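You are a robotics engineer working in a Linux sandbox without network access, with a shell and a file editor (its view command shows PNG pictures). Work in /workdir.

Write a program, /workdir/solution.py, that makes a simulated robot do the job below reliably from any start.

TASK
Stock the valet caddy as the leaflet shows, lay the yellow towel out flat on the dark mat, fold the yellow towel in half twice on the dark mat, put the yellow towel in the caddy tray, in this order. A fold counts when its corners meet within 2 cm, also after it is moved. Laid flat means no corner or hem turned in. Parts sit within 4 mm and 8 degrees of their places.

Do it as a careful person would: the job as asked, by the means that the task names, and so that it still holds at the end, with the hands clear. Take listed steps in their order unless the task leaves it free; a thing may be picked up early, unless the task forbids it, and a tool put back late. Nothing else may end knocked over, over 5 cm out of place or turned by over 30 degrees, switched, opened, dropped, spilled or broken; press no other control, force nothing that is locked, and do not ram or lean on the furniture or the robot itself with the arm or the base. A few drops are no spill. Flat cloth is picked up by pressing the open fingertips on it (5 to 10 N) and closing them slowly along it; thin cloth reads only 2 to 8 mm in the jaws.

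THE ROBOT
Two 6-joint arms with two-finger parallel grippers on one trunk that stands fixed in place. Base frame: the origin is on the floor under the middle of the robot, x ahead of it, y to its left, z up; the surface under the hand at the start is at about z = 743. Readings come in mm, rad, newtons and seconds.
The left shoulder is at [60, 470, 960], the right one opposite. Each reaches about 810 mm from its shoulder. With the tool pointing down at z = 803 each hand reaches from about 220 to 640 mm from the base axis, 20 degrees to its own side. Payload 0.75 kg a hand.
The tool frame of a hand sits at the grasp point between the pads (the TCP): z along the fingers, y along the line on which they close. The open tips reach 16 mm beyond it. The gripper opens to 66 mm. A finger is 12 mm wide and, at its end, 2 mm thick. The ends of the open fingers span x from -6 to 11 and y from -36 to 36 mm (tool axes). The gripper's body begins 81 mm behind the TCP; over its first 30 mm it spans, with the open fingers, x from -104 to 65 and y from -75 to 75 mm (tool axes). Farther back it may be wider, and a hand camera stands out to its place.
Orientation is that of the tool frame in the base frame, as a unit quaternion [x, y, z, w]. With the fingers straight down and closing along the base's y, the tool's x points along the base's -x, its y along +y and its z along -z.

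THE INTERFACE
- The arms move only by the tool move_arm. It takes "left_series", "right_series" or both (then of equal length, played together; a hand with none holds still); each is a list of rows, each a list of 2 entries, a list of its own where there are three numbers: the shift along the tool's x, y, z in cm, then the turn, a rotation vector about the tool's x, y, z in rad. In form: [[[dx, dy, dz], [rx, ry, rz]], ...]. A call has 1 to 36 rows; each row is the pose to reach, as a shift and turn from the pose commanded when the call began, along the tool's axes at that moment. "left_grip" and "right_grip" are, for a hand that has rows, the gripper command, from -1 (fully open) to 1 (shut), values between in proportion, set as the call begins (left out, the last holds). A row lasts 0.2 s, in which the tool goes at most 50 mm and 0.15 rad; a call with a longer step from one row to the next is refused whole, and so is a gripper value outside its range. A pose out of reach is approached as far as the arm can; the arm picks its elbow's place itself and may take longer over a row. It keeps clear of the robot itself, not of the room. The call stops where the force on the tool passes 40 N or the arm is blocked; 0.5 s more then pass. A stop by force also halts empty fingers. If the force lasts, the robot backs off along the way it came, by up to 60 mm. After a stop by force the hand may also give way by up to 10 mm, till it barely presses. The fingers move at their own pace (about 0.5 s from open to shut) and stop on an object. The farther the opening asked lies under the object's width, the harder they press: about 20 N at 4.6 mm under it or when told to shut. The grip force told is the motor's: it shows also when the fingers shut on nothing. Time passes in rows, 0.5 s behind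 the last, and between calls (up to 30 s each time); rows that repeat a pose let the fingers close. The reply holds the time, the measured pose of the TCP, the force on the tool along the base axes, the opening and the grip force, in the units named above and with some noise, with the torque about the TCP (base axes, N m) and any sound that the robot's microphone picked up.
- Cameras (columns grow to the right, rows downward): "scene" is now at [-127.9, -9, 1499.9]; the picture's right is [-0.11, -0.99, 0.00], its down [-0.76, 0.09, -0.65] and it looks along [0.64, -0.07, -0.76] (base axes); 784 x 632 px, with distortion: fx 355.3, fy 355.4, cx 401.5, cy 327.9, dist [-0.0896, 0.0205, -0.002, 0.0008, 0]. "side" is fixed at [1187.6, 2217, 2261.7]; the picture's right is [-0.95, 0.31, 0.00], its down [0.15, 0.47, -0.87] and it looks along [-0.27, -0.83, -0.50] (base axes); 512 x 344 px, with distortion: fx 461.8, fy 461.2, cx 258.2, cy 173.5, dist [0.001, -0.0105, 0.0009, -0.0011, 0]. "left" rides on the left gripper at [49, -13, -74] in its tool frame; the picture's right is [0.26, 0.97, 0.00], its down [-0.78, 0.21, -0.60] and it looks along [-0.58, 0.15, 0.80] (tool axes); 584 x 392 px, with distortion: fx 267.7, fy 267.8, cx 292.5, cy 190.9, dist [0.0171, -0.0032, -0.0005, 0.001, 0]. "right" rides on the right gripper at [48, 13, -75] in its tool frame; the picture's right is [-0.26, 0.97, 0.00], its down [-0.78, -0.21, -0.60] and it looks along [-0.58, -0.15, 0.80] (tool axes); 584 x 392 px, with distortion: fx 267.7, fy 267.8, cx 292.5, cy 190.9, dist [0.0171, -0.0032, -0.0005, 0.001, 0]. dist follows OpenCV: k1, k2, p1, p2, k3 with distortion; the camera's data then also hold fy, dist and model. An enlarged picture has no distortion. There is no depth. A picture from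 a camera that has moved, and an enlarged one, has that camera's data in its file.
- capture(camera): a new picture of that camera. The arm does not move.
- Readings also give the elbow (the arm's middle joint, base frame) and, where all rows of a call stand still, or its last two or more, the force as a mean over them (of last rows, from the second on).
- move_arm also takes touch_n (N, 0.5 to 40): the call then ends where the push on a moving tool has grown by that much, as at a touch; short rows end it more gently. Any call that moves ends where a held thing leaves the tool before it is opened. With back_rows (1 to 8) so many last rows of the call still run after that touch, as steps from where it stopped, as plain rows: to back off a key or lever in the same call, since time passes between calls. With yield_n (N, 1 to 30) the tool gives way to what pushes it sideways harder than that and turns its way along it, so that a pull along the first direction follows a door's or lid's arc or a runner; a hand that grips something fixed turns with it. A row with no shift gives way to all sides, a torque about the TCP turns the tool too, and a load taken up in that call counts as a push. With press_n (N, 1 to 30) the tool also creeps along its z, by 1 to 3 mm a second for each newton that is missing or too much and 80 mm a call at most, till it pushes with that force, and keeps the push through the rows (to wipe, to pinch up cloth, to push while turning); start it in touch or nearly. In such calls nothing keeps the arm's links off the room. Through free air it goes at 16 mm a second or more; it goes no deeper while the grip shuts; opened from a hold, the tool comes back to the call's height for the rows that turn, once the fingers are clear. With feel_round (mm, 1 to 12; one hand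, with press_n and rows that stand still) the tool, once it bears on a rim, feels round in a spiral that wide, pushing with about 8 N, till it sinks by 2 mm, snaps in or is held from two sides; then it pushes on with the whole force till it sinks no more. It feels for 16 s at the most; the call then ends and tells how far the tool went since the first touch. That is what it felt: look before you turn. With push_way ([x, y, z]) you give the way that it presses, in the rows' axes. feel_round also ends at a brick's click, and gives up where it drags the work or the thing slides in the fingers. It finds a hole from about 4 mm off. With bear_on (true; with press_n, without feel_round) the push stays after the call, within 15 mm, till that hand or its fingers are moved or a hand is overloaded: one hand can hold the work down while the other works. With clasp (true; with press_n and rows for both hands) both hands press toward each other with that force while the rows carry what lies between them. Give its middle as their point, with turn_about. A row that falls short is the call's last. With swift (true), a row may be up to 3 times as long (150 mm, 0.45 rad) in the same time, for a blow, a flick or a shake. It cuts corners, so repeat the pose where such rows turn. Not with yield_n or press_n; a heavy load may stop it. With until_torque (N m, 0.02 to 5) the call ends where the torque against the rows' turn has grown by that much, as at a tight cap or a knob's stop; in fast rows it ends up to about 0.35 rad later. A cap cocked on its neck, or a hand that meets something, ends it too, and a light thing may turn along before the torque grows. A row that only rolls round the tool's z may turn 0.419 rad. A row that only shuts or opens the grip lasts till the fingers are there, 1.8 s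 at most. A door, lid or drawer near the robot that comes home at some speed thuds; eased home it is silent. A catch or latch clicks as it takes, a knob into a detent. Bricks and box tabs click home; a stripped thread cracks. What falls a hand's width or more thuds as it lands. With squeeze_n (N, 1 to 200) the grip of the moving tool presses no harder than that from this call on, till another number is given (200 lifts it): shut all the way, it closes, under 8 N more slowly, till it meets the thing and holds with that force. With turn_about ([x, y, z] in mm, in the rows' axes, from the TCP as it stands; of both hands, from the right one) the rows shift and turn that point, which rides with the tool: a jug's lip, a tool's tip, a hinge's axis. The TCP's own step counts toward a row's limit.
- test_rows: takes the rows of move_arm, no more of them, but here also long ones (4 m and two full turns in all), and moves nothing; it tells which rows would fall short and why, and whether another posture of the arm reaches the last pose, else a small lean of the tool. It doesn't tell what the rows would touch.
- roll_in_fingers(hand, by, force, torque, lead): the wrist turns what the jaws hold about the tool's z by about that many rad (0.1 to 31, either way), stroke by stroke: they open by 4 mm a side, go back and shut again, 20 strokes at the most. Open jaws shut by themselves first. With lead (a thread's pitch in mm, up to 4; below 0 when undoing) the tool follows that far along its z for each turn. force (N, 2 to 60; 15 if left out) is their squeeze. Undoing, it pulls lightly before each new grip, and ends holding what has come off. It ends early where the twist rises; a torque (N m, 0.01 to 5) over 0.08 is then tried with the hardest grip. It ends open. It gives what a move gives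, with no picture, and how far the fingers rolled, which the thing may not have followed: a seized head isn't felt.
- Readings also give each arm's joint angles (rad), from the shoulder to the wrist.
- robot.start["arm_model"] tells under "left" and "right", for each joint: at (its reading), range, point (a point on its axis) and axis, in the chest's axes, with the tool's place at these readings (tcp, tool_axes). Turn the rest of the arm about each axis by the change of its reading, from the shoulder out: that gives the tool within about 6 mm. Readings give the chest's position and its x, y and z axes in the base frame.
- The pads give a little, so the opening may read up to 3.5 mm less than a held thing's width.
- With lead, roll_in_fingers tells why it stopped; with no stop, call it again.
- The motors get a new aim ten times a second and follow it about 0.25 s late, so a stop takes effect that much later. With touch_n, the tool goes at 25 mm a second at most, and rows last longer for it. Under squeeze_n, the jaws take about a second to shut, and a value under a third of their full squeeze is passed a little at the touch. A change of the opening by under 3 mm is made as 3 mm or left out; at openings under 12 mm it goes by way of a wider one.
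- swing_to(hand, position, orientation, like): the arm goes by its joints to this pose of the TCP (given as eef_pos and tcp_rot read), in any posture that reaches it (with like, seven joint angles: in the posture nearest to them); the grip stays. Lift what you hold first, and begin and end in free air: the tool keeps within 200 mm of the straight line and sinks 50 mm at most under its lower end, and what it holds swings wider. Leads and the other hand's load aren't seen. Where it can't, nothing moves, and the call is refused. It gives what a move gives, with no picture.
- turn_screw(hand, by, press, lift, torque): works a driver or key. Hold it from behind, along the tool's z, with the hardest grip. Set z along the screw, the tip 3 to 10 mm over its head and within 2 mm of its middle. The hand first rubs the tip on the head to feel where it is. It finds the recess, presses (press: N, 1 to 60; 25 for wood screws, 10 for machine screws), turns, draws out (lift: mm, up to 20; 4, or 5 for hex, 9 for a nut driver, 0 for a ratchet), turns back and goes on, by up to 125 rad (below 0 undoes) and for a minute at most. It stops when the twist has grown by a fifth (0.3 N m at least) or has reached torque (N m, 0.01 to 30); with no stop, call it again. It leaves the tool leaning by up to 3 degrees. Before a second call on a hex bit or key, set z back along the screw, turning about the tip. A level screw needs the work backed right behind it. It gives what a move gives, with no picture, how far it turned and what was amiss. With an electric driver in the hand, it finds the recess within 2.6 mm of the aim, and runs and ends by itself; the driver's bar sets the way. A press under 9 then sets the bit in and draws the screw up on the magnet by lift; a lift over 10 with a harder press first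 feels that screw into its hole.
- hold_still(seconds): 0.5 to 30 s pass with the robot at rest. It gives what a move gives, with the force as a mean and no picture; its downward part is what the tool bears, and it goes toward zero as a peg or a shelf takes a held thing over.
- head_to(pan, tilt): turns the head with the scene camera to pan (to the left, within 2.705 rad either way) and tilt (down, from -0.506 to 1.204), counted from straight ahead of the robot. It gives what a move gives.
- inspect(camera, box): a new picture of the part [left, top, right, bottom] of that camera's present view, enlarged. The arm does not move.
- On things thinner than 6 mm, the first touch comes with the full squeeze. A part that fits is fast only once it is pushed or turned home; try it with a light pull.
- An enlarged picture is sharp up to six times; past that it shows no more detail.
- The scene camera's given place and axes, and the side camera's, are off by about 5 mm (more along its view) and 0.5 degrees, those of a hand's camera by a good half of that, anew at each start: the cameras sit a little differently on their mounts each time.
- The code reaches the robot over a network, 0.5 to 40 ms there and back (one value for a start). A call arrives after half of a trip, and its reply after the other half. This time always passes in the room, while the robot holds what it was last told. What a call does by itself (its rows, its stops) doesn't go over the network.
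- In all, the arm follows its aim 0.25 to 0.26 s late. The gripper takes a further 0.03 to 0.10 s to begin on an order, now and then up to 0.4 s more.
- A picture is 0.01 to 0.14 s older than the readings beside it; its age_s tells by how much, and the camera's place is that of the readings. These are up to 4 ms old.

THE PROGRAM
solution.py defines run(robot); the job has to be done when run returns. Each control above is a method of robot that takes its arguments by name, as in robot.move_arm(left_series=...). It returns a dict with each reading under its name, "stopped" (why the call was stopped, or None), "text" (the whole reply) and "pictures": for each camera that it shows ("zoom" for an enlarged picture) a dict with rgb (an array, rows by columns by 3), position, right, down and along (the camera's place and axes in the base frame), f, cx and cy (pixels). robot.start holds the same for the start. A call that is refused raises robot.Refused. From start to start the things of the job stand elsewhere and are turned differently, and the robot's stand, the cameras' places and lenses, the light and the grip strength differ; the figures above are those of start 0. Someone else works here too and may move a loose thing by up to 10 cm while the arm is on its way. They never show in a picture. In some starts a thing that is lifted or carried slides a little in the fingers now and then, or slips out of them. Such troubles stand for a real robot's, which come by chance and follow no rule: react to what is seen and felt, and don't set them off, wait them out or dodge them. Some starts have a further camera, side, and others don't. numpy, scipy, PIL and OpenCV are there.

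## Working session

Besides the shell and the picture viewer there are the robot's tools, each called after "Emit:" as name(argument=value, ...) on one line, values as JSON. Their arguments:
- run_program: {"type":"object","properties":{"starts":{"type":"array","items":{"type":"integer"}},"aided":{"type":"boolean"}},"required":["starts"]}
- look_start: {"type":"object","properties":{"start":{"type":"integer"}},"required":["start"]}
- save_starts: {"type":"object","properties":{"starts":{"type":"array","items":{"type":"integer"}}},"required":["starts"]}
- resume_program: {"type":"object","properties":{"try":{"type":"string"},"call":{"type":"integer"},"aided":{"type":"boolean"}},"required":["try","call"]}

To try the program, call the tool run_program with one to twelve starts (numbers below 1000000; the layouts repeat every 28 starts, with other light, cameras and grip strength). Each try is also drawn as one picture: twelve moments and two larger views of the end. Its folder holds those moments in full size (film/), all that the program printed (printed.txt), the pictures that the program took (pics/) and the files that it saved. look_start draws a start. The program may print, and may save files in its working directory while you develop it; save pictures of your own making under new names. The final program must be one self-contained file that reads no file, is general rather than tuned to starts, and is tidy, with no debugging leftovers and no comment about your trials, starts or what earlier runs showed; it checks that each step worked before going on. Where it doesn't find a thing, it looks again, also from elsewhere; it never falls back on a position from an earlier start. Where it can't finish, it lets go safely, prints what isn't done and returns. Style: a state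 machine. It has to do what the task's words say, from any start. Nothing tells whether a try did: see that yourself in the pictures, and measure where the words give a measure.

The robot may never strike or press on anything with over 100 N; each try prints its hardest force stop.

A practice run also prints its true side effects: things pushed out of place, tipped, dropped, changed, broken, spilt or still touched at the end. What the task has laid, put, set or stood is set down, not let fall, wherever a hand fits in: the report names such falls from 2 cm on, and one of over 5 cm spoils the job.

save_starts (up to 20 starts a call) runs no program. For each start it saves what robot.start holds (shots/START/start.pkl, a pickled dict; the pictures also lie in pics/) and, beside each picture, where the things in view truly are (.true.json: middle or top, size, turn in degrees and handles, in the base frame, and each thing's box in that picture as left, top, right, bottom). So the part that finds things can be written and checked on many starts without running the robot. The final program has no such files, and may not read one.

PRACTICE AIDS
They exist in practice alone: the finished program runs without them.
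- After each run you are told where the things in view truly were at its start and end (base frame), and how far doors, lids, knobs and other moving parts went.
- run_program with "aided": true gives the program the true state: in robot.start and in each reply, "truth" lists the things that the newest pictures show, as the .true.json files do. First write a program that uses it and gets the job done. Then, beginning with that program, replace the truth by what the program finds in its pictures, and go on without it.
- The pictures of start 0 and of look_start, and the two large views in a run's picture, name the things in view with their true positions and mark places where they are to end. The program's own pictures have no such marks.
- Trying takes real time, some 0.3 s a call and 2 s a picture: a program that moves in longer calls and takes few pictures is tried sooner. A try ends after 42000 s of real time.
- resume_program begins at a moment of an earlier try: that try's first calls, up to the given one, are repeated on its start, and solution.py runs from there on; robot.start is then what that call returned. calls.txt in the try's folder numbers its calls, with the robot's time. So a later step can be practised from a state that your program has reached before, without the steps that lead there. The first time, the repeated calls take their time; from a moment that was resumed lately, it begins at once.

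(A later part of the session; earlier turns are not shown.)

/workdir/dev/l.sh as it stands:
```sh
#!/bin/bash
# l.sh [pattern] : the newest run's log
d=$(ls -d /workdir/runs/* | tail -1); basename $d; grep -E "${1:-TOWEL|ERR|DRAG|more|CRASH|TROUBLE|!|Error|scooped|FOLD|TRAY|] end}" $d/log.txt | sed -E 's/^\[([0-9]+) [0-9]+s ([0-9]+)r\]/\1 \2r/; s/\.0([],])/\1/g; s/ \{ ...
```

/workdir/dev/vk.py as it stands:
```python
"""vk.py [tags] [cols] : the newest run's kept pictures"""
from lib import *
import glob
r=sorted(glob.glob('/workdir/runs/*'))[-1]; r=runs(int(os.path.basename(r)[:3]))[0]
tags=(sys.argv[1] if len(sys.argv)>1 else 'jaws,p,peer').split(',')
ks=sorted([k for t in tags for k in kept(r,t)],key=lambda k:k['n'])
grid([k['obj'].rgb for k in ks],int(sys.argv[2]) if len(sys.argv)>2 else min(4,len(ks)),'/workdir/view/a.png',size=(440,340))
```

View /workdir/view/a.png

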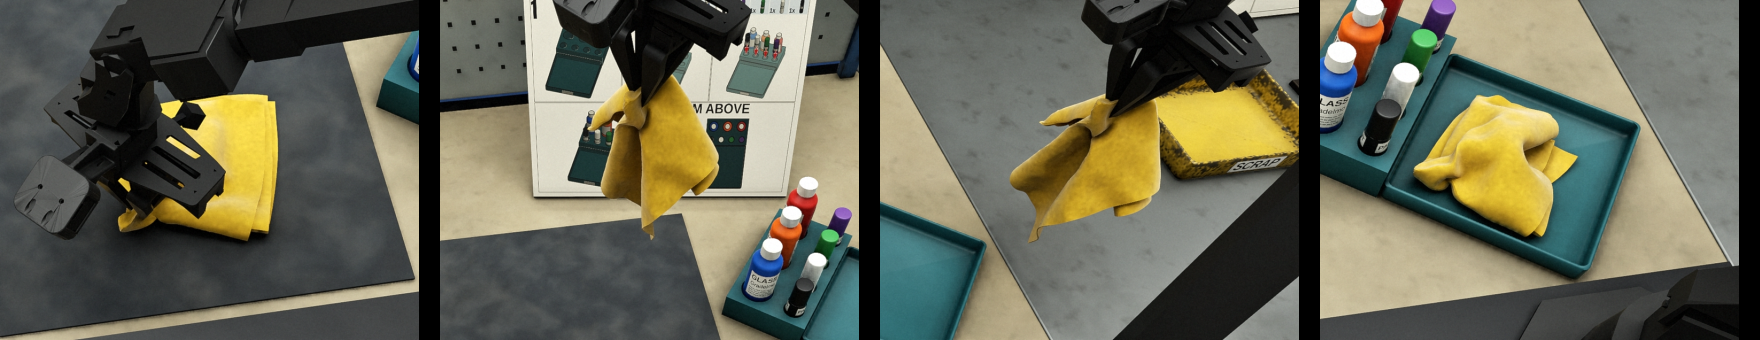

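```bash
cd /workdir; ls; cp -r src src_117; wc -l src/*.py; cat dev/b.sh dev/x.sh dev/r.sh
```

```text
dev
exp
pics
runs
shots
solution.py
src
src_044
src_046
src_047
src_048
src_081
src_089
src_094
src_110
src_113
src_114
start0
view
    32 src/00_head.py
   183 src/10_geometry.py
   346 src/20_arm.py
   140 src/30_calibration.py
   293 src/40_kit.py
   239 src/50_handling.py
   225 src/60_towel.py
   347 src/70_cloth.py
   231 src/80_stock.py
   431 src/90_towel_job.py
  2467 total
#!/bin/bash
# b.sh exp1 exp2 ... : concatenates experiments and builds
cd /workdir; rm -f /tmp/exp.py; for f in "$@"; do cat exp/$f.py >> /tmp/exp.py; done; python3 dev/build.py /tmp/exp.py
#!/bin/bash
# x.sh RUN CALL exp : builds a resumed experiment
cd /workdir/dev; python3 mkres.py $1:$2; cd ..; dev/b.sh res x $3; date
#!/bin/bash
cd /workdir; date +%T; dev/l.sh "${1:-TOWEL|ERR|FOLD}|CRASH|Trouble|Error" | sed 's/\.00\?\b//g' | cut -d' ' -f3- | cut -c1-170; cd dev; python3 vk.py ${2:-p} 4
```

```bash
cd /workdir; cat src/90_towel_job.py
```

```text
EASY_REACH = np.array([428.0, 0.0])         # both hands reach the near and far hem of a towel that lies here
FOLDING = [(190, 170), (146, 110), (118, 92)]    # the fingertips' way: short of the other end, and height
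OVERLAP = np.array([0.0, 0.0])              # a corner is laid so far beyond the one under it, as the layers creep
RIDGE_OPENING = 50.0
STRIP = np.tile([WHOLE, HALF], 2)
ASIDE = 0.52                                # the left hand's tilt that makes room for the right


class Job(Stocking):
    """The further states, which spread, fold and stow the towel."""

    def __init__(self, robot):
        super().__init__(robot)
        self.towel = None       # its outline as last seen
        self.left_at = None     # where it was last put down
        self.shunned = None     # a point at which it has no corner to be taken
        self.layered = False    # whether its corners may lie on one another
        self.turns = {}         # for each hand that holds a corner, the yaw at which to lay it
        self.lip = False        # whether its far hem was left standing up
        self.inset = HEM_INSET  # how far from its corners that hem was held
        self.spreads = 0        # how often it has been spread since it was opened out

    def free_near(self, spot, room=SIDE / 2 + 92):
        """The point nearest to a spot that leaves some room between itself and the stocked caddy."""
        return np.array([spot[0], max([spot[1]] + [foot[1] + room for _, foot in self.standing()])])

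    def on_mat_near(self, spot):
        """The like, for the middle of the towel when it is to lie wholly on the mat."""
        play = MAT_HALF - SIDE / 2 - [9, 12]
        return np.clip(self.free_near(spot), self.mat.origin - play, self.mat.origin + play)

    def on_mat(self, outline):
        return bool(np.all(np.abs(self.mat.local(outline.border)) < MAT_HALF + 2 * FRINGE))

    def seek_towel(self):
        spots = [self.left_at] * (self.left_at is not None) + list(self.mat.world([[100, 370], [0, 0], [0, -400]]))
        for spot in spots:
            self.towel = scan(self.rig, self.rig.arms, spot, 430 if self.towel else 330)
            if len(self.towel.border):
                self.left_at = self.towel.middle
                return self.towel
        raise Trouble("the towel is not to be seen")

    def find_towel(self):
        """Looks at the towel and decides what it needs next."""
        for arm in self.rig.arms:
            arm.obstacles = self.standing()
        outline, lipped, self.lip = self.seek_towel(), self.lip, False
        towel('scan')  # dev
        if abs(outline.box()[0].yaw) > 0.5 or not outline.measures(WHOLE, 90, 25, 90):
            return State.DRAW_OUT
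        if outline.is_flat() and abs(outline.box()[0].yaw) < 0.2:
            return State.FOLD_ONCE if self.on_mat(outline) else State.SHIFT
        if lipped and outline.measures(WHOLE, 32, 12, 24):
            return State.TURN_BACK
        return State.SPREAD if outline.flaw(*NEAR_HEM) < 40 and self.spreads < 4 else State.DRAW_OUT

    def corner_pinch(self, arm, corner, inward, along, turn, laid_yaw, slide=STILL):
        """The place at which to pinch near a corner, so that the hand has about the laid yaw
        once it has made a turn."""
        middle = corner + (FLAP + PINCH_OPENING / 2) * inward + HEM_INSET * along
        return pinch_place(arm, middle, inward, self.level_at(middle) + 1.5, laid_yaw - turn, stroke=slide)

    def draw_out(self):
        """Hangs the towel from its best corner and draws it out along the bench."""
        rig, (left, right) = self.rig, self.rig.arms
        inner, scale = (self.towel.middle, 40) if self.shunned is None else (self.shunned, 8)
        for corner in sorted(self.towel.corners(), key=lambda corner: corner.flaw - length(corner.point - inner) / scale):
            along, inward = sorted(corner.ways, key=lambda way: way @ across(corner.inward))
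            turn = wrap(-math.pi / 4 - bearing(inward))
            slides = [-45 * along - 25 * inward, -45 * along, -70 * inward] * self.layered + [STILL]
            pinches = ((self.corner_pinch(left, corner.point, inward, along, turn, -0.7 * math.pi, slide), slide) for slide in slides)
            place, slide = next(((place, slide) for place, slide in pinches if place), (None, None))
            if place:
                break
        else:
            return self.fetch()
        trace('corner', corner.point, corner.flaw, corner.parts, place.yaw, turn, 'slide', slide)  # dev
        rig.rest(right)
        self.shunned = place.tip[:2]
        if not pinch(rig, left, place, slide):
            raise Trouble("the fingers did not catch the towel")
        drop = math.sqrt(2) * SIDE - 40
        start = np.array([max(self.mat.origin[0] - 120, 325), max(self.mat.origin[1] - 170, -160)])
        yaw = min(place.yaw + turn + 2 * math.pi * np.arange(-1, 2), key=lambda yaw: abs(yaw + 0.7))
        self.left_at, self.shunned, self.spreads = np.array([start[0], 180.0]), None, 0
        lead(rig, {left: [at(place.tip[:2] + 50 * corner.inward, MAT_Z + drop + 25)]}, speed=160)
        lead(rig, {left: [at(start, MAT_Z + drop + 25)]}, {left: yaw}, pause=4)
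        lead(rig, {left: [[start[0], y, MAT_Z + z] for y, z in ((start[1] + 100, drop - 40), (290, 50), (350, 25))]})
        towel('kite')  # dev
        return State.DOUBLE

    def fetch(self):
        """Brings a towel whose corners the left hand does not reach to the middle."""
        rig, outline = self.rig, self.towel
        points = outline.border + 35 * unit(outline.middle - outline.border)
        arm = min(rig.arms, key=lambda arm: length(outline.middle - arm.shoulder[:2]))
        middle = min([outline.middle, *points], key=lambda point: max(length(point - arm.shoulder[:2]), 580))
        rig.rest(rig.other(arm))
        places = [pinch_place(arm, middle, across(heading(yaw)), CLOTH_Z + 8, yaw)
                  for yaw in arm.azimuth(middle) + np.arange(-2.4, 2.5, 0.4)]
        if not pinch(rig, arm, max(filter(None, places), default=None,
                                   key=lambda place: clearance(place, PINCH_OPENING, self.standing()))):
            raise Trouble("the fingers did not catch the towel")
        self.lay_down([arm])
        return State.FIND_TOWEL

    def double(self):
        """Takes the towel's trailing corner with the other hand and lays the towel down
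        doubled, so that a corner next to the first one stands out on top."""
        rig, (left, right) = self.rig, self.rig.arms
        held = left.place.tip[:2]
        outline = glance(rig, right, held - 1.15 * SIDE * LEFTWARD)
        tip = outline.border[length(outline.border - held).argmax()]
        near = outline.border[length(outline.border - tip) < 80]
        inward = unit(unit(near - tip).sum(0))
        trace('tip', tip, length(tip - held), inward, [(c.point, c.flaw) for c in outline.corners()[:1]])  # dev
        self.layered = bool(length(tip - held) < 1.05 * SIDE)
        if self.layered:
            raise Trouble("the towel is not held by a corner")
        for middle, way in ((tip + 56 * inward - 13 * across(inward), inward), (tip + 35 * inward, across(inward))):
            if pinch(rig, right, pinch_place(right, middle, way, self.level_at(middle) + 1.5, 0.3)):
                break
        else:
            raise Trouble("the fingers did not catch the towel")
        drop, width = 0.72 * SIDE, span(rig) - 2
        end = np.array([DECK_X + drop + 125, max(self.mat.origin[1] + 55, -90)])
        track = laying(end, AHEAD, drop, 70.0, 24.0)
        lifted = at(between_hands(rig) - 50 * LEFTWARD, track[0, 2])
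        self.left_at = end - 80 * AHEAD
        lead(rig, abreast(rig, [lifted, track[0] + [45, 10, 0]], width),
             {right: right.place.yaw + wrap(math.pi / 2 - bearing(inward))})
        width = stretch(rig, 365.0)
        lead(rig, abreast(rig, track[:1], width), pause=3)
        towel('hang1')  # dev
        lead(rig, abreast(rig, track[1:], width), speed=110)
        unpinch(rig, {right: -LEFTWARD})
        towel('triangle')  # dev
        return State.TAKE_SECOND

    def take_second(self):
        """Takes the corner next to the one that the left hand holds."""
        rig, (left, right) = self.rig, self.rig.arms
        held = left.place.tip[:2]
        outline = glance(rig, right, held - [0.65 * SIDE, 0.65 * SIDE])
        corners = [corner for corner in outline.corners() if 0.72 < length(corner.point - held) / SIDE < 1.06]
        trace('second', [(c.point, c.flaw, length(c.point - held)) for c in corners[:2]])  # dev
        if not corners or corners[0].flaw > 8:
            raise Trouble("no second corner of the towel stands out")
        corner = corners[0]
        along, inward = sorted(corner.ways, key=lambda way: -way @ (held - corner.point))
        turn = -bearing(inward)
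        place, laid_yaw = self.corner_pinch(right, corner.point, inward, along, turn, math.pi / 2), left.place.yaw + math.pi / 4
        if length(corner.point - held) < 270:
            lead(rig, {left: [left.place.tip + 10 * UP]}, tilts={left: 0.5}, speed=10)
        if not pinch(rig, right, place):
            raise Trouble("the fingers did not catch the towel")
        self.turns = {left: laid_yaw, right: place.yaw + turn}
        return State.OPEN_OUT

    def open_out(self):
        """Lifts the towel by the two corners and lays it out toward the robot."""
        rig, middle = self.rig, self.on_mat_near(EASY_REACH)
        track = laying(middle - (SIDE / 2 - 54) * AHEAD, -AHEAD, SIDE - 60, 60.0, 22.0)
        top, width = track[0, 2], min(span(rig), SIDE - 2 * HEM_INSET - 20)
        way = unit((rig.left.place.tip - rig.right.place.tip)[:2])
        self.left_at = middle
        lead(rig, abreast(rig, [at(between_hands(rig) + 60 * AHEAD, top)], width, way))
        lead(rig, abreast(rig, [at(middle, top)], width), self.turns)
        width = stretch(rig, SIDE - HEM_INSET)
        lead(rig, abreast(rig, track[:1], width), pause=4)
        lead(rig, abreast(rig, track[1:], width), speed=110)
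        towel('laid2'); trace('span', span(rig), width)  # dev
        unpinch(rig, {arm: -AHEAD + 0.2 * arm.side * LEFTWARD for arm in rig.arms})
        return State.FIND_TOWEL

    def turn_over(self, hem, depth, layers, middle):
        """Takes a hem with one fingertip of each hand standing so deep within it, on so many
        layers, and lays the towel out around a middle with that hem on the other side. Returns
        where the fingertips are to let go."""
        rig, way, places = self.rig, AHEAD if hem == NEAR_HEM else -AHEAD, {}
        corners, inward = self.towel.hem(*hem)
        sweep, grasp = np.sign(depth) * inward, abs(depth)
        for arm, corner, other in zip(rig.arms, corners, corners[::-1]):
            held = corner + (FRINGE + depth) * inward + self.inset * unit(other - corner)
            places[arm] = scoop_place(arm, held, sweep, self.level_at(held), layers, -arm.side * math.pi / 2)
        hover(rig, places, SCOOP_OPENING)
        for arm, place in places.items():
            scoop(rig, arm, place, sweep)
            if not has_cloth(arm):
                raise Trouble("the fingers did not catch the towel's hem")
        self.left_at = middle
        track = laying(middle + (SIDE / 2 - grasp) * way, way, SIDE - grasp, 50.0, 10.0)
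        width = hoist(rig, inward, at([EASY_REACH[0], middle[1]], track[0, 2]), wrap(bearing(way) - bearing(inward)))
        if hem == FAR_HEM:
            width = stretch(rig, SIDE - self.inset)
        lead(rig, abreast(rig, track[:1], width), pause=4)
        lead(rig, abreast(rig, track[1:], width), speed=110)
        towel('laid')  # dev
        return abreast(rig, at(track[-1], CLOTH_Z + 5), width)

    def spread(self):
        """Turns the towel over by its near hem, so that what was tucked under comes to lie on top.
        The scooped hem keeps a crease and is left standing up as a lip."""
        self.spreads += 1
        self.inset = 22.0 + min(self.towel.raggedness(NEAR_HEM, 60) / 2, 18)
        unroll(self.rig, self.turn_over(NEAR_HEM, HEM_GRASP, 1, self.on_mat_near(EASY_REACH).clip([0, -25], [413, 25])), AHEAD)
        self.lip = True
        return State.FIND_TOWEL

    def turn_back(self):
        """Turns the towel over onto the mat by the lip, which bends the crease out of it."""
        self.turn_over(FAR_HEM, -8.0, 0, self.on_mat_near(EASY_REACH))
        let_lie(self.rig, dict.fromkeys(self.rig.arms, -AHEAD), 20.0)
        return State.FIND_TOWEL

    def shift(self):
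        """Draws the flat towel wholly onto the mat."""
        rig, middle = self.rig, self.towel.box()[0].origin
        self.left_at = self.on_mat_near(self.mat.origin + 0.8 * (self.on_mat_near(EASY_REACH) - self.mat.origin))
        stroke = self.left_at - middle
        arm = min(rig.arms, key=lambda arm: length(middle + 100 * unit(stroke) - arm.shoulder[:2]))
        places = (pinch_place(arm, middle + ahead * unit(stroke), across(unit(stroke)), CLOTH_Z, arm.azimuth(middle), stroke=stroke)
                  for ahead in (110, 80, 50, 20))
        rig.rest(rig.other(arm))
        drag = Drag(rig, arm, next(filter(None, places), None), PINCH_OPENING)
        drag.to(drag.spot + stroke, tries=2)
        drag.end()
        return State.FIND_TOWEL

    def fold_once(self):
        """Pinches the towel up along its middle, so that its halves fall together, and lays it
        down with its ends near and far and its open side to the right."""
        rig, corners = self.rig, self.towel.quad()
        sides = corners[:2].mean(0), corners[2:].mean(0)
        line = unit(sides[0] - sides[1])
        c = towel('before'); Dev.before = c; trace('ERR true', corners.mean(0) - c[:, :2].mean(0))  # dev
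        pinch_together(rig, {arm: pinch_place(arm, side - arm.side * 50 * line, across(line), CLOTH_Z, -math.pi / 2)
                             for arm, side in zip(rig.arms, sides)}, RIDGE_OPENING)
        near_end = max(DECK_X + 105, self.mat.origin[0] - MAT_HALF[0] + 25)
        end = self.free_near([near_end + SIDE / 2, max(-40, self.mat.origin[1] - 50)], 244.0)
        track, tilts = skimming(end, LEFTWARD, SIDE / 2 - 14), {rig.left: 0.25}
        self.left_at, self.shunned, self.layered = end - SIDE / 6 * LEFTWARD, end, True
        width = hoist(rig, STILL, at(end - 60 * LEFTWARD, track[0, 2] + 10), wrap(math.pi - bearing(line)), tilts)
        lead(rig, abreast(rig, track[:1], width, -AHEAD), tilts=tilts, speed=80, pause=3)
        towel('hung'); trace('ERR end', end, rig.left.place.tip, rig.right.place.tip); jaws(rig, rig.left); jaws(rig, rig.right)  # dev
        lead(rig, abreast(rig, track[1:], width, -AHEAD), tilts=tilts, speed=80)
        towel('fold1')  # dev
        let_lie(rig, dict.fromkeys(rig.arms, 0.5 * LEFTWARD))
        self.withdraw()
        return State.MATCH_ONCE

    def match_once(self):
        """Lays the upper half's corners on the lower half's."""
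        rig = self.rig
        rig.rest(rig.left)
        trace('FOLD turned', fold_dist(towel('turned')))  # dev
        if not self.seek_towel().measures(STRIP, 45, 25, 35):
            raise Trouble("the first fold is not even")
        rig.rest(rig.left)
        for number, overhang in ((NEAR_RIGHT, [1, -2]), (FAR_RIGHT, [-2, 5])):
            match_corner(rig, rig.right, *self.towel.corner(number), MAT_Z + 2 * LAYER, overhang)
            towel('matched')  # dev
        if not self.seek_towel().measures(STRIP, 25, 18, 25):
            raise Trouble("the first fold is not even")
        return State.FOLD_AGAIN

    def take_end(self):
        """Scoops up both layers of the folded towel's near end; returns how far each hand holds it
        from its corner, inward and to the left."""
        rig, (left, right), offsets = self.rig, self.rig.arms, {}
        corners, inward = self.towel.hem(*NEAR_HEM)
        corners = dict(zip(rig.arms, corners))

        def place(arm, attempt=0):
            inset, tilt, more_dip = (-20, ASIDE, 0.05) if arm is left else (24, 0.0, 0.0)
            grasp = END_GRASP + 4 * attempt
            held = corners[arm] + (FRINGE + grasp) * inward + inset * across(inward)
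            return scoop_place(arm, held, inward, MAT_Z, 2, -math.pi / 2, tilt, grasp, more_dip + 0.03 * attempt)

        hover(rig, {arm: place(arm) for arm in rig.arms}, SCOOP_OPENING)
        for arm, least in ((right, 2.3), (left, 1.2)):
            for attempt in range(3):
                held = scoop(rig, arm, place(arm, attempt), inward, END_GRASP + 4 * attempt)
                trace('ERR scooped', arm.name, arm.width)  # dev
                if has_cloth(arm) and arm.width > least:
                    break
            if not has_cloth(arm):
                raise Trouble("the fingers did not catch the towel's end")
            offsets[arm] = Frame(corners[arm], bearing(inward)).local(held)
        return offsets

    def fold_again(self):
        """Lifts the near end and draws it back till the far one is in easy reach; then lays it on that one."""
        rig, (left, right), corners = self.rig, self.rig.arms, self.towel.quad()
        way = unit(np.array([1, -1, -1, 1]) @ corners)
        offsets = self.take_end()
        width, line = 0.99 * span(rig), unit((left.place.tip - right.place.tip)[:2])
        ahead = max(EASY_REACH[0], self.mat.origin[0] - 42) - between_hands(rig)[0]
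        far_end = Frame(between_hands(rig) + ahead * way, bearing(way))
        track = [at(far_end.world([-back, 0]), MAT_Z + height) for back, height in [(ahead - 10, 70)] + FOLDING]
        self.left_at, self.shunned = far_end.world([-SIDE / 4, 0]), far_end.world([-SIDE / 2, SIDE / 4])
        towel('held'); trace('ERR held', *offsets.values(), [arm.width for arm in rig.arms])  # dev
        lead(rig, abreast(rig, track[:2], width, line), tilts={left: ASIDE}, speed=90, pause=2)
        towel('pulled')  # dev
        guess = far_end.world([25, -width / 2 - offsets[right][1]])
        for tilt, stops in ((-0.22, track[2:]), (-0.36, [track[-1] - at(15 * across(way), 0.0)])):
            lead(rig, abreast(rig, stops, width, line), tilts={left: ASIDE, right: tilt}, speed=90, pause=3)
            view = rig.look(right)
            under = Outline([view], guess, 200).corner_near(guess, [-way, across(way)])
            keep('lower', view, guess=guess, side=-1); trace('ERR lower', guess, under)  # dev
            if under is not None:
                break
        else:
            raise Trouble("the towel's far end is not to be seen")
        spot = Frame(under, far_end.yaw).world(offsets[right] * [-1, 1] + OVERLAP)
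        ends = {arm: at(spot + shift, MAT_Z + 4 * LAYER + 7)
                for arm, shift in ((right, 0), (left, (offsets[right] - offsets[left])[0] * way + width * across(way)))}
        lead(rig, {arm: [end + at(-75 * way, 58.0), end + at(-45 * way, 30.0), end + 6 * UP] for arm, end in ends.items()},
             dict.fromkeys(ends, far_end.yaw - math.pi / 2), {left: ASIDE}, speed=70, pause=2)
        for _ in range(2):
            rig.go({arm: arm.place.with_tip(end) for arm, end in ends.items()}, speed=30, pause=2)
        towel('placed'); trace('ERR tips', *[arm.place.tip - end for arm, end in ends.items()])  # dev
        let_lie(rig, dict.fromkeys(ends, way))
        self.withdraw()
        return State.MATCH_AGAIN

    def match_again(self):
        """Strokes the top corner flat and lays it on the others."""
        rig, level = self.rig, MAT_Z + 4 * LAYER
        if not self.seek_towel().measures(HALF, 35, 35, 40):
            raise Trouble("the second fold is not even")
        trace('FRAME', self.towel.box()[0].yaw); trace('FOLD rough', fold_dist(towel('rough')))  # dev
        rig.rest(rig.left)
        corner, outwards = self.towel.corner(FAR_RIGHT)
        smooth(rig, rig.right, corner, unit([2, 1] @ outwards), level)
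        towel('smoothed')  # dev
        match_corner(rig, rig.right, corner, outwards, level, [-2, 0])
        even = self.seek_towel().measures(HALF, 30, 25, 30)
        trace('FRAME', self.towel.box()[0].yaw); trace('FOLD2', fold_dist(towel('fold2')))  # dev
        if not even:
            raise Trouble("the second fold is not even")
        return State.STOW

    def withdraw(self):
        """Raises both hands and parts them."""
        self.rig.go({arm: arm.within_reach(arm.place.at_height(HOVER_Z).shifted([-20, 90 * arm.side, 0]))
                     for arm in self.rig.arms})

    def stowings(self, held, inward):
        """The ways to take the folded towel at a point and draw it over a rim squarely into the tray,
        the best first: the hand's first and last place and the way in which it goes to the last."""
        arm, packet = self.rig.right, Frame(self.towel.quad().mean(0), bearing(inward) - math.pi / 2)
        for quarters, roll in itertools.product((1, 2, 3), (0.0, math.pi)):
            grip = scoop_place(arm, held, inward, MAT_Z, 4, roll, grasp=STACK_GRASP)
            if grip is None:
                continue
            laid = Frame(self.caddy.world(TRAY_MIDDLE), self.caddy.yaw + quarters * math.pi / 2)
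            end, way = laid.world(packet.local(held) - [0, 4]), -across(heading(laid.yaw))
            yaw = arm.azimuth(end) + wrap(grip.yaw + laid.yaw - packet.yaw - arm.azimuth(end))
            last = Place(np.zeros(3), yaw, grip.tilt * heading(yaw)).with_tip(at(end, TRAY_Z + 14))
            gap = min(clearance(place, SCOOP_OPENING, arm.obstacles) for place in (last, last.shifted(at(10 * way, 20.0))))
            if gap > 5 and abs(yaw - arm.azimuth(end)) < 2.75 and arm.reaches(last, last.shifted(at(25 * way, 30.0))):
                trace('LAID', quarters, roll, laid.yaw - packet.yaw + self.towel.box()[0].yaw, 0)  # dev
                yield grip, last, way

    def stow(self):
        """Takes the folded towel by its closed edge and draws it over the rim into the tray."""
        rig, arm = self.rig, self.rig.right
        rig.rest(rig.left)
        self.locate_caddy()
        corners, inward = self.towel.hem(FAR_LEFT, NEAR_LEFT)
        place, last, way = next(self.stowings(np.mean(corners, 0) + (FRINGE + STACK_GRASP) * inward, inward), [None] * 3)
        if place is None:
            raise Trouble("the folded towel or the tray is out of reach")
        held = scoop(rig, arm, place, inward, STACK_GRASP)
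        if not has_cloth(arm):
            raise Trouble("the fingers did not catch the folded towel")
        trace('FOLD held', fold_dist(towel('held3')), arm.width, place.tilt)  # dev
        drop, tilts = SIDE / 2 - STACK_GRASP, {arm: place.tilt}
        track = over_rim(last.tip[:2], way, drop)
        high = HOLE_Z + BOTTLE.height + drop + 45
        self.left_at, self.shunned = self.caddy.world(TRAY_MIDDLE), track[-1, :2] + SIDE / 4 * across(way)
        lead(rig, {arm: [at(held + 20 * inward, MAT_Z + 0.5 * drop), at(held + 0.6 * drop * inward, MAT_Z + drop),
                         at(held + 0.6 * drop * inward, high)]}, tilts=tilts, speed=90)
        lead(rig, {arm: [at(track[0], high)]}, {arm: last.yaw}, tilts, speed=100)
        lead(rig, {arm: track[:1]}, tilts=tilts, pause=3)
        lead(rig, {arm: track[1:]}, tilts=tilts, speed=70)
        trace('FOLD in', fold_dist(towel('in'))); jaws(rig, arm)  # dev
        let_lie(rig, {arm: way})
        return State.CHECK_TRAY

    def check_tray(self):
        """Lays the top corner, which creeps as the towel is moved, on the others again."""
        rig, arm = self.rig, self.rig.right
        self.towel = scan(rig, [arm], self.left_at, 330)
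        c = towel('tray'); trace('TRAY', self.caddy.local(self.towel.middle) - TRAY_MIDDLE, fold_dist(c))  # dev
        if self.towel.measures(HALF, 45, 35, 50):
            number = length(self.towel.quad() - self.shunned).argmax()
            match_corner(rig, arm, *self.towel.corner(number), TRAY_Z + 4 * LAYER, [-3, -3])
            self.towel = scan(rig, [arm], self.left_at, 330)
            trace('FINAL', fold_dist(towel('tidied')))  # dev
        if not self.towel.measures(HALF, 45, 35, 50):
            raise Trouble("the towel does not lie folded in the tray")
        rig.rest(arm)
        return State.DONE

    def lay_down(self, holders):
        """Puts down the towel, however it hangs from the hands, where both reach it."""
        rig = self.rig
        if len(holders) == 2 and span(rig) < 200:
            rig.stay([holders.pop()], 3, opening=SCOOP_OPENING)
        for arm in set(rig.arms) - set(holders):
            rig.rest(arm)
        drop = SIDE if len(holders) == 2 else 1.3 * SIDE
        yaws = {arm: np.clip(arm.place.yaw, *arm.azimuth(EASY_REACH) + np.array([-2.0, 2.0])) for arm in holders}
        width = min(span(rig), SIDE - 2 * HEM_INSET) * (len(holders) - 1)
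        track = np.array([at(EASY_REACH + [x, 0], MAT_Z + z) for x, z in ((170, drop + 30), (150, 0.8 * drop), (-110, 15))])
        self.left_at, self.shunned = EASY_REACH, track[-1, :2]
        lead(rig, {arm: [at(arm.place.tip, track[0, 2]), *abreast(rig, track, width)[arm]] for arm in holders}, yaws)
        let_lie(rig, {arm: -AHEAD for arm in holders})

    def let_go(self):
        """Puts down whatever the hands hold."""
        super().let_go()
        holders = [arm for arm in self.rig.arms if has_cloth(arm)]
        if any(arm.place.tip[2] > MAT_Z + 45 for arm in holders):
            self.lay_down(holders)
        elif holders:
            self.shunned = holders[0].place.tip[:2]
            let_lie(self.rig, {arm: STILL for arm in holders})
```

```bash
cd /workdir; cat src/70_cloth.py
```

```text
# ---------------------------------------------------------------- handling the towel

PINCH_OPENING = 44.0
SCOOP_OPENING = 38.0
FLAP = 16.0             # the cloth that a pinch leaves beyond its outer fingertip
HEM_GRASP = 26.0        # so much of a hem is between the fingers that have scooped it up
HEM_INSET = 26.0        # and so far from its corner
END_GRASP = 30.0        # so much of the folded towel
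STACK_GRASP = 48.0      # and of the twice folded one
LAYER = 1.9             # the cloth's thickness
DIPS = {0: -0.12, 1: 0.033, 2: 0.135, 4: 0.2}       # a hand's lean with one fingertip on so many layers
PRESS = 6.0             # newtons
CREEP = 2.0             # a hand lands this much farther from its shoulder than it came down
TRAIL = 9.0             # a pressing hand ends a slide this far short
STILL = np.zeros(2)
AHEAD, LEFTWARD = np.eye(2)


def pinch_place(arm, middle, way, level, yaw, tilt=0.0, stroke=STILL, dip=0.0):
    """The place, with a yaw near the one given, at which the fingertips close along about a way
    on a point, and from which they can make a stroke. The hand leans along its heading by the
    tilt, or more, and along the way by the dip. None if out of reach."""
    azimuth = arm.azimuth(middle)
    yaws = azimuth + wrap(bearing(way) + np.array([0.5, -0.5]) * math.pi - azimuth)
    leans = sorted(np.arange(tilt or -0.35, 0.76, 0.05), key=abs)
    for square in sorted(yaws, key=lambda other: abs(other - yaw)):
        outward = np.sign(math.cos(square - azimuth))
        for askew, lean in itertools.product((0.0, 0.15, -0.15, 0.3, -0.3, 0.45, -0.45, 0.6, -0.6), leans):
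            ahead = heading(square + askew)
            place = Place(np.zeros(3), square + askew, outward * lean * ahead + dip * (way @ across(ahead)) * across(ahead))
            place = standing_on(place, at(middle, level))
            ends = [place, place.shifted(at(stroke, 0.0))]
            if (all(clearance(end, PINCH_OPENING, arm.obstacles) > 7 for end in ends)
                    and arm.reaches(*ends, place.shifted(at(6 * heading(azimuth), 25.0)))):
                return place
    return None


def standing_on(place, point):
    """A place shifted so that the fingertips stand on a point with their lower corners."""
    return place.with_tip(point + 8 * abs(place.axes[2, 0]) * UP)


def land(rig, arm):
    """Presses the fingertips down until they sink no more."""
    for _ in range(4):
        before = arm.place.tip[2]
        rig.press({arm: STILL}, PRESS, rows=6)
        trace('  pressed', arm.place.tip, arm.force)  # dev
        if arm.force[2] > 5 and (arm.place.tip[2] > before - 0.7 or arm.place.tip[2] < CLOTH_Z + 1):
            return


def hover(rig, places, opening, height=55.0):
    """Brings the hands over their places, unless they are there."""
    if not all(places.values()):
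        raise Trouble("the towel is out of reach")
    if all(length(arm.place.tip[:2] - place.tip[:2]) < 25 and abs(arm.place.yaw - place.yaw) < 0.3 for arm, place in places.items()):
        return
    for arm in list(places) * (len(places) - 1):
        rig.rest(arm)
    rig.go({arm: [arm.within_reach(stop) for stop in (arm.place.at_height(max(arm.place.point[2], HOVER_Z)),
                                                      place.at_height(HOVER_Z), place.shifted(height * UP))]
            for arm, place in places.items()}, opening=opening, pause=1)


def press_down(rig, arm, place, opening):
    """Brings the fingertips down on a place until they press there."""
    hover(rig, {arm: place}, opening)
    place = place.shifted(at(-CREEP * heading(arm.azimuth(place.tip)), 0.0))
    rig.go({arm: place.shifted(32 * UP)}, speed=60, opening=opening, pause=2)
    for height in (20, 10, 3):
        if arm.place.tip[2] > place.tip[2] + height + 3:
            rig.move({arm: arm.place.with_tip(place.tip + height * UP)}, speed=40, pause=2)
        trace('  down', arm.place.tip - place.tip, (arm.place.lean - place.lean) * 1000)  # dev
    land(rig, arm)


def close_on(rig, arm, sweep=STILL):
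    """Closes the pressing fingertips along the cloth and eases off."""
    rig.press({arm: sweep}, PRESS, rows=7, opening=0.0, squeeze_n=16)
    trace('  pinched', arm.place.tip, arm.width)  # dev
    rig.go({arm: arm.place.shifted(10 * UP)}, speed=50)
    jaws(rig, arm)  # dev


def has_cloth(arm):
    return 0.9 < arm.width < 20


def pinch(rig, arm, place, slide=STILL):
    """Pinches up the top layer of cloth, which it may first slide off those under it; tells
    whether it was caught."""
    press_down(rig, arm, place, PINCH_OPENING)
    if slide.any():
        rig.press({arm: slide + TRAIL * unit(slide)}, PRESS, rows=10)
    close_on(rig, arm)
    return has_cloth(arm)


def pinch_together(rig, places, opening):
    """Pinches the cloth up with both hands at once."""
    hover(rig, places, opening)
    for arm, place in places.items():
        press_down(rig, arm, place, opening)
    rig.press(dict.fromkeys(places, STILL), PRESS + 2, rows=4)
    trace('ERR landed', *[a.place.tip - p.tip for a, p in places.items()])  # dev
    rig.press(dict.fromkeys(places, STILL), PRESS + 2, rows=9, opening=0.0, squeeze_n=20)
    trace('ERR shut', *[a.place.tip - p.tip for a, p in places.items()], [a.width for a in places])  # dev
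    if not all(map(has_cloth, places)):
        rig.press(dict.fromkeys(places, STILL), PRESS, rows=5, opening=opening)
        lift_off(rig, places)
        raise Trouble("the fingers did not catch the towel")


def scoop_place(arm, held, inward, level, layers, yaw, tilt=0.0, grasp=HEM_GRASP, more_dip=0.0):
    """The place at which one fingertip stands on some layers of cloth and the other beside them."""
    middle = held - (grasp + SCOOP_OPENING - HEM_GRASP) / 2 * inward
    return pinch_place(arm, middle, inward, level + layers * LAYER / 2, yaw, tilt, held - middle,
                       dip=DIPS[layers] + more_dip)


def scoop(rig, arm, place, inward, grasp=HEM_GRASP):
    """Holds the cloth down with one fingertip while the other sweeps its edge up against it;
    returns the point that was held down."""
    press_down(rig, arm, place, grasp + SCOOP_OPENING - HEM_GRASP)
    way = unit(arm.place.axes[:2, 1] * (arm.place.axes[:2, 1] @ inward))
    held = arm.place.tip[:2] + arm.width / 2 * way
    close_on(rig, arm, (arm.width / 2 + 4) * way)
    trace('  scooped', held, arm.place.tip[:2] - held, arm.width)  # dev
    return held


def lift_off(rig, arms):
    rig.move({arm: arm.within_reach(arm.place.shifted(60 * UP)) for arm in arms}, speed=70)


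def drag_place(arm, point, yaw):
    """The most upright place, with a yaw near the one given, at which the fingertips press on a
    point and have room to slide; None if there is none."""
    leans = sorted(plan_grid([-0.6, -0.6], [0.65, 0.65], 0.1).reshape(-1, 2), key=length)
    for lean, askew in itertools.product(leans, (0.0, 0.25, -0.25)):
        place = standing_on(Place(point, yaw + askew, lean), point)
        if clearance(place, 16.0, arm.obstacles) > 14 and arm.reaches(place, place.shifted(at(32 * heading(arm.azimuth(point)), 0.0))):
            return place
    return None


class Drag:
    """Fingertips that press on the top layer of cloth and draw it along."""

    def __init__(self, rig, arm, place, opening):
        press_down(rig, arm, place, opening)
        self.rig, self.arm, self.command = rig, arm, arm.place.tip[:2]

    @property
    def spot(self):
        return self.arm.place.tip[:2]

    def _steer(self, command):
        shift, self.command = command - self.command, command
        self.rig.press({self.arm: shift}, PRESS, rows=4 + int(length(shift) / 12))

    def to(self, goal, tries=1):
        if clearance(self.arm.place.shifted(at(goal - self.spot, 0.0)), self.arm.width, self.arm.obstacles) < 1:
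            self.end()
            raise Trouble(f"the {self.arm.name} hand has no room")
        self._steer(goal + 0.7 * TRAIL * unit(goal - self.spot))
        for _ in range(tries - 1):
            if length(goal - self.spot) > 2.5:
                self._steer(self.command + goal - self.spot)
        trace('  drag', goal - self.spot, 'lead', self.command - self.spot, self.arm.force)  # dev

    def end(self):
        """Takes the strain off first, so that the hand does not jump as it leaves the cloth."""
        self._steer(self.spot + 0.3 * (self.command - self.spot))
        lift_off(self.rig, [self.arm])


def edges_beside(rig, arm, outwards):
    """How far the towel reaches along two ways from the fingertips that press on it."""
    tip = arm.place.tip[:2]
    view = rig.look(arm)
    keep('pressing', view, tip=tip, outwards=outwards)  # dev
    offsets = outwards @ (Outline([view], tip, 140).edge_points() - tip).T
    edges = [out[(np.abs(along - 3) < 18) & (out > along.clip(5))] for out, along in (offsets, offsets[::-1])]
    if min(map(len, edges)) < 5:
        raise Trouble("the towel's edges are not to be seen")
    return np.array([np.median(edge) for edge in edges])


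def match_corner(rig, arm, corner, outwards, level, overhang):
    """Draws the top layer's corner over those under it till it stands out by an overhang along
    two ways. Only the outermost edge shows, so the layer is drawn out till the outline comes along,
    which tells where its own edge is, and in till the outline stays, which tells the others'."""
    inward = -unit(outwards.sum(0))
    yaw = arm.azimuth(corner) + np.clip(wrap(bearing(inward) - 0.26 * arm.side - arm.azimuth(corner)), -2.6, 2.6)
    drag = Drag(rig, arm, drag_place(arm, at(corner + 60 * inward, level), yaw), 16.0)
    spots, reaches = np.zeros((2, 0, 2))
    for _ in range(8):
        spots = np.vstack([spots, outwards @ drag.spot])
        reaches = np.vstack([reaches, edges_beside(rig, arm, outwards)])
        trace('SWEEP', spots[-1] - spots[0], 'reach', reaches[-1], 'edge', (spots + reaches)[-1] - (spots + reaches)[0], sweep_truth(outwards))  # dev
        top_seen, under_seen = np.ptp(spots + reaches, axis=0) > 3.5, np.ptp(reaches, axis=0) > 3.5
        matched = (spots + reaches).min(0) - reaches.min(0) + overhang
        if top_seen.all() and under_seen.all():
            drag.to(matched @ outwards, tries=3)
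            trace('SWEEP end', outwards @ drag.spot - spots[0], matched - spots[0], sweep_truth(outwards))  # dev
            return drag.end()
        drag.to(np.select([~top_seen, ~under_seen], [spots.max(0) + 7, spots.min(0) - 9], matched) @ outwards, tries=2)
    drag.end()
    raise Trouble("the towel's corners lie too far apart")


def smooth(rig, arm, corner, outward, level):
    """Strokes a corner flat: one fingertip holds the cloth down while the other slides out over it."""
    stroke = (FULL_OPENING / 2 + TRAIL) * outward
    place = pinch_place(arm, corner - FULL_OPENING * outward, outward, level, arm.azimuth(corner), stroke=stroke, dip=0.04)
    press_down(rig, arm, place, 0.0)
    for opening in np.linspace(0, FULL_OPENING, 6)[1:]:
        rig.press({arm: stroke / 5}, PRESS, rows=3, opening=opening)
        trace('  smooth', arm.place.tip - at(corner, 0.0), arm.width, arm.force)  # dev
    lift_off(rig, [arm])


def lead(rig, tracks, yaws=None, tilts=None, speed=130.0, pause=1):
    """Takes the fingertips that hold the towel through points, turning the hands evenly to
    their last yaws and tilts, and leaning them further only where their reach asks it."""
    tracks = {arm: np.vstack([arm.place.tip, points]) for arm, points in tracks.items()}
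    legs = np.max([length(np.diff(points, axis=0)) for points in tracks.values()], 0) + 1e-3
    marks = np.r_[0, np.cumsum(legs)]
    stops = np.concatenate([np.linspace(a, b, math.ceil((b - a) / (0.2 * speed)) + 1)[1:]
                            for a, b in zip(marks, marks[1:])])
    paths = {arm: [] for arm in tracks}
    for arm, points in tracks.items():
        start, tilt = arm.place, (tilts or {}).get(arm, 0.0)
        turn, extra = (yaws or {}).get(arm, start.yaw) - start.yaw, start.lean - tilt * heading(start.yaw)
        for share in stops / marks[-1]:
            tip = np.array([np.interp(share * marks[-1], marks, column) for column in points.T])
            yaw = start.yaw + share * turn
            place = Place(tip, yaw, tilt * heading(yaw) + (1 - share) * extra).with_tip(tip)
            paths[arm].append(arm.within_reach(place).with_tip(tip))
        if min(clearance(place, arm.width, arm.obstacles) for place in paths[arm]) < -3:
            raise Trouble(f"the {arm.name} hand has no room")
    rig.go(paths, speed=1.5 * speed, pause=pause)
    if any(arm.width < 0.5 for arm in tracks):
        raise Trouble("the towel slipped out of the fingers")


def unpinch(rig, outwards):
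    """Lands the pinches, which hang low over the bench, backward so that their flaps trail
    outward; then opens the pressing fingers, which draws the pinched loops flat again."""
    paths = {}
    for arm, way in outwards.items():
        here = arm.place
        spot = here.tip[:2] - 12 * way
        place = pinch_place(arm, spot, across(heading(here.yaw)), CLOTH_Z + 6, here.yaw, stroke=40 * way)
        paths[arm] = place if place and abs(place.yaw - here.yaw) < 1 else here.with_tip(at(spot, CLOTH_Z + 6))
    rig.go(paths, speed=50, pause=1)
    for arm in outwards:
        land(rig, arm)
    for opening, slide in ((0.0, 18), (16.0, 9), (32.0, 9), (PINCH_OPENING + 6, 9)):
        rig.press({arm: slide * way for arm, way in outwards.items()}, PRESS, rows=4, opening=opening)
        trace('  unpinch', *[arm.place.tip for arm in outwards])  # dev
    lift_off(rig, outwards)


def let_lie(rig, outwards, opening=SCOOP_OPENING):
    """Opens the hands and draws each up and outward off the towel."""
    rig.stay(list(outwards), 3, opening=opening)
    rig.go({arm: arm.within_reach(arm.place.shifted(at(20 * way, 45.0))) for arm, way in outwards.items()}, speed=60)


def unroll(rig, ends, way):
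    """Lets go of a hem that is laid last, and brushes its curl out along the way."""
    stroke = at((HEM_GRASP + 9) * way, 0.0)
    places = {arm: arm.within_reach(arm.place.with_tip(end + stroke)) for arm, end in ends.items()}
    for share in (0.0, 0.0, 0.3, 0.65, 1.0):
        if share == 0.3:
            rig.stay(list(ends), 3, opening=18.0)
        rig.go({arm: places[arm].with_tip(end + share * stroke) for arm, end in ends.items()}, speed=35, pause=1)
    lift_off(rig, ends)


def span(rig):
    return float(length(rig.left.place.tip - rig.right.place.tip))


def between_hands(rig):
    return (rig.left.place.tip[:2] + rig.right.place.tip[:2]) / 2


def abreast(rig, middles, width, way=LEFTWARD):
    """Tracks for both hands, a width apart about the middles, the left one along the way."""
    return {arm: np.asarray(middles) + arm.side * width / 2 * at(way, 0.0) for arm in rig.arms}


def hoist(rig, inward, goal, turn, tilts=None):
    """Lifts a hem that both hands hold till the towel hangs free, and turns it on the way to
    a point; returns how far apart the hands are."""
    width, way = span(rig) - 1, bearing(rig.left.place.tip - rig.right.place.tip)
    lifted = at(between_hands(rig) + 50 * inward, goal[2])
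    lead(rig, abreast(rig, [lifted], width, heading(way)), tilts=tilts, speed=110)
    shares = np.linspace(0, 1, 7)[1:]
    lead(rig, abreast(rig, lifted + shares[:, None] * (goal - lifted), width, heading(way + shares * turn)),
         {arm: arm.place.yaw + turn for arm in rig.arms}, tilts, speed=100, pause=3)
    return width


def stretch(rig, most):
    """Draws the right hand away from the left till the towel between them is just taut."""
    left, right = rig.arms
    way, pulls = unit(right.place.tip - left.place.tip), []
    while span(rig) < most:
        rig.go({right: right.within_reach(right.place.shifted(8 * way))}, speed=40, pause=1)
        pulls.append((left.force - right.force) @ way / 2)
        trace('  stretch', span(rig), pulls[-1])  # dev
        if pulls[-1] > min(pulls) + 3.0:
            break
    return span(rig) - 6


def laying(end, way, drop, slide, last_height):
    """The track along a way on which cloth that hangs by the drop below the fingertips is drawn
    out flat, while its low edge trails by the slide."""
    curve = [(0.0, 0.0, 1.0), (0.0, 0.35, 1.0), (0.2, 0.7, 0.85), (0.5, 0.85, 0.68), (0.8, 0.9, 0.41),
             (0.94, 0.95, 0.21), (1.0, 1.0, 0.0)]
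    track = np.array([at(end - ((1 - a) * drop + (1 - b) * slide) * way, MAT_Z + max(c * drop, last_height))
                      for a, b, c in curve])
    track[0, 2] += 35
    track[:, 0] = track[:, 0].clip(DECK_X + 62, min(640, 745 + end[1]))
    return track


def skimming(end, way, drop):
    """The like for cloth that hangs double: it lands at a shallow slope, so that both hems trail."""
    curve = [(-30, drop + 25), (-30, drop + 8), (65, drop - 28), (0.8 * drop, 0.45 * drop), (drop, 12.0)]
    return np.array([at(end + (run - drop) * way, MAT_Z + height) for run, height in curve])


def over_rim(end, way, drop):
    """The track along a way on which cloth that hangs by the drop is drawn over the tray's rim."""
    arc = (drop - 25) * heading(np.radians([65, 40, 15]))
    return np.array([at(end + (run - drop - 18) * way, RIM_Z + height)
                     for run, height in [(-50, drop - 3), (-5, drop - 12), *arc, (drop - 5, 5), (drop + 18, -7)]])
```

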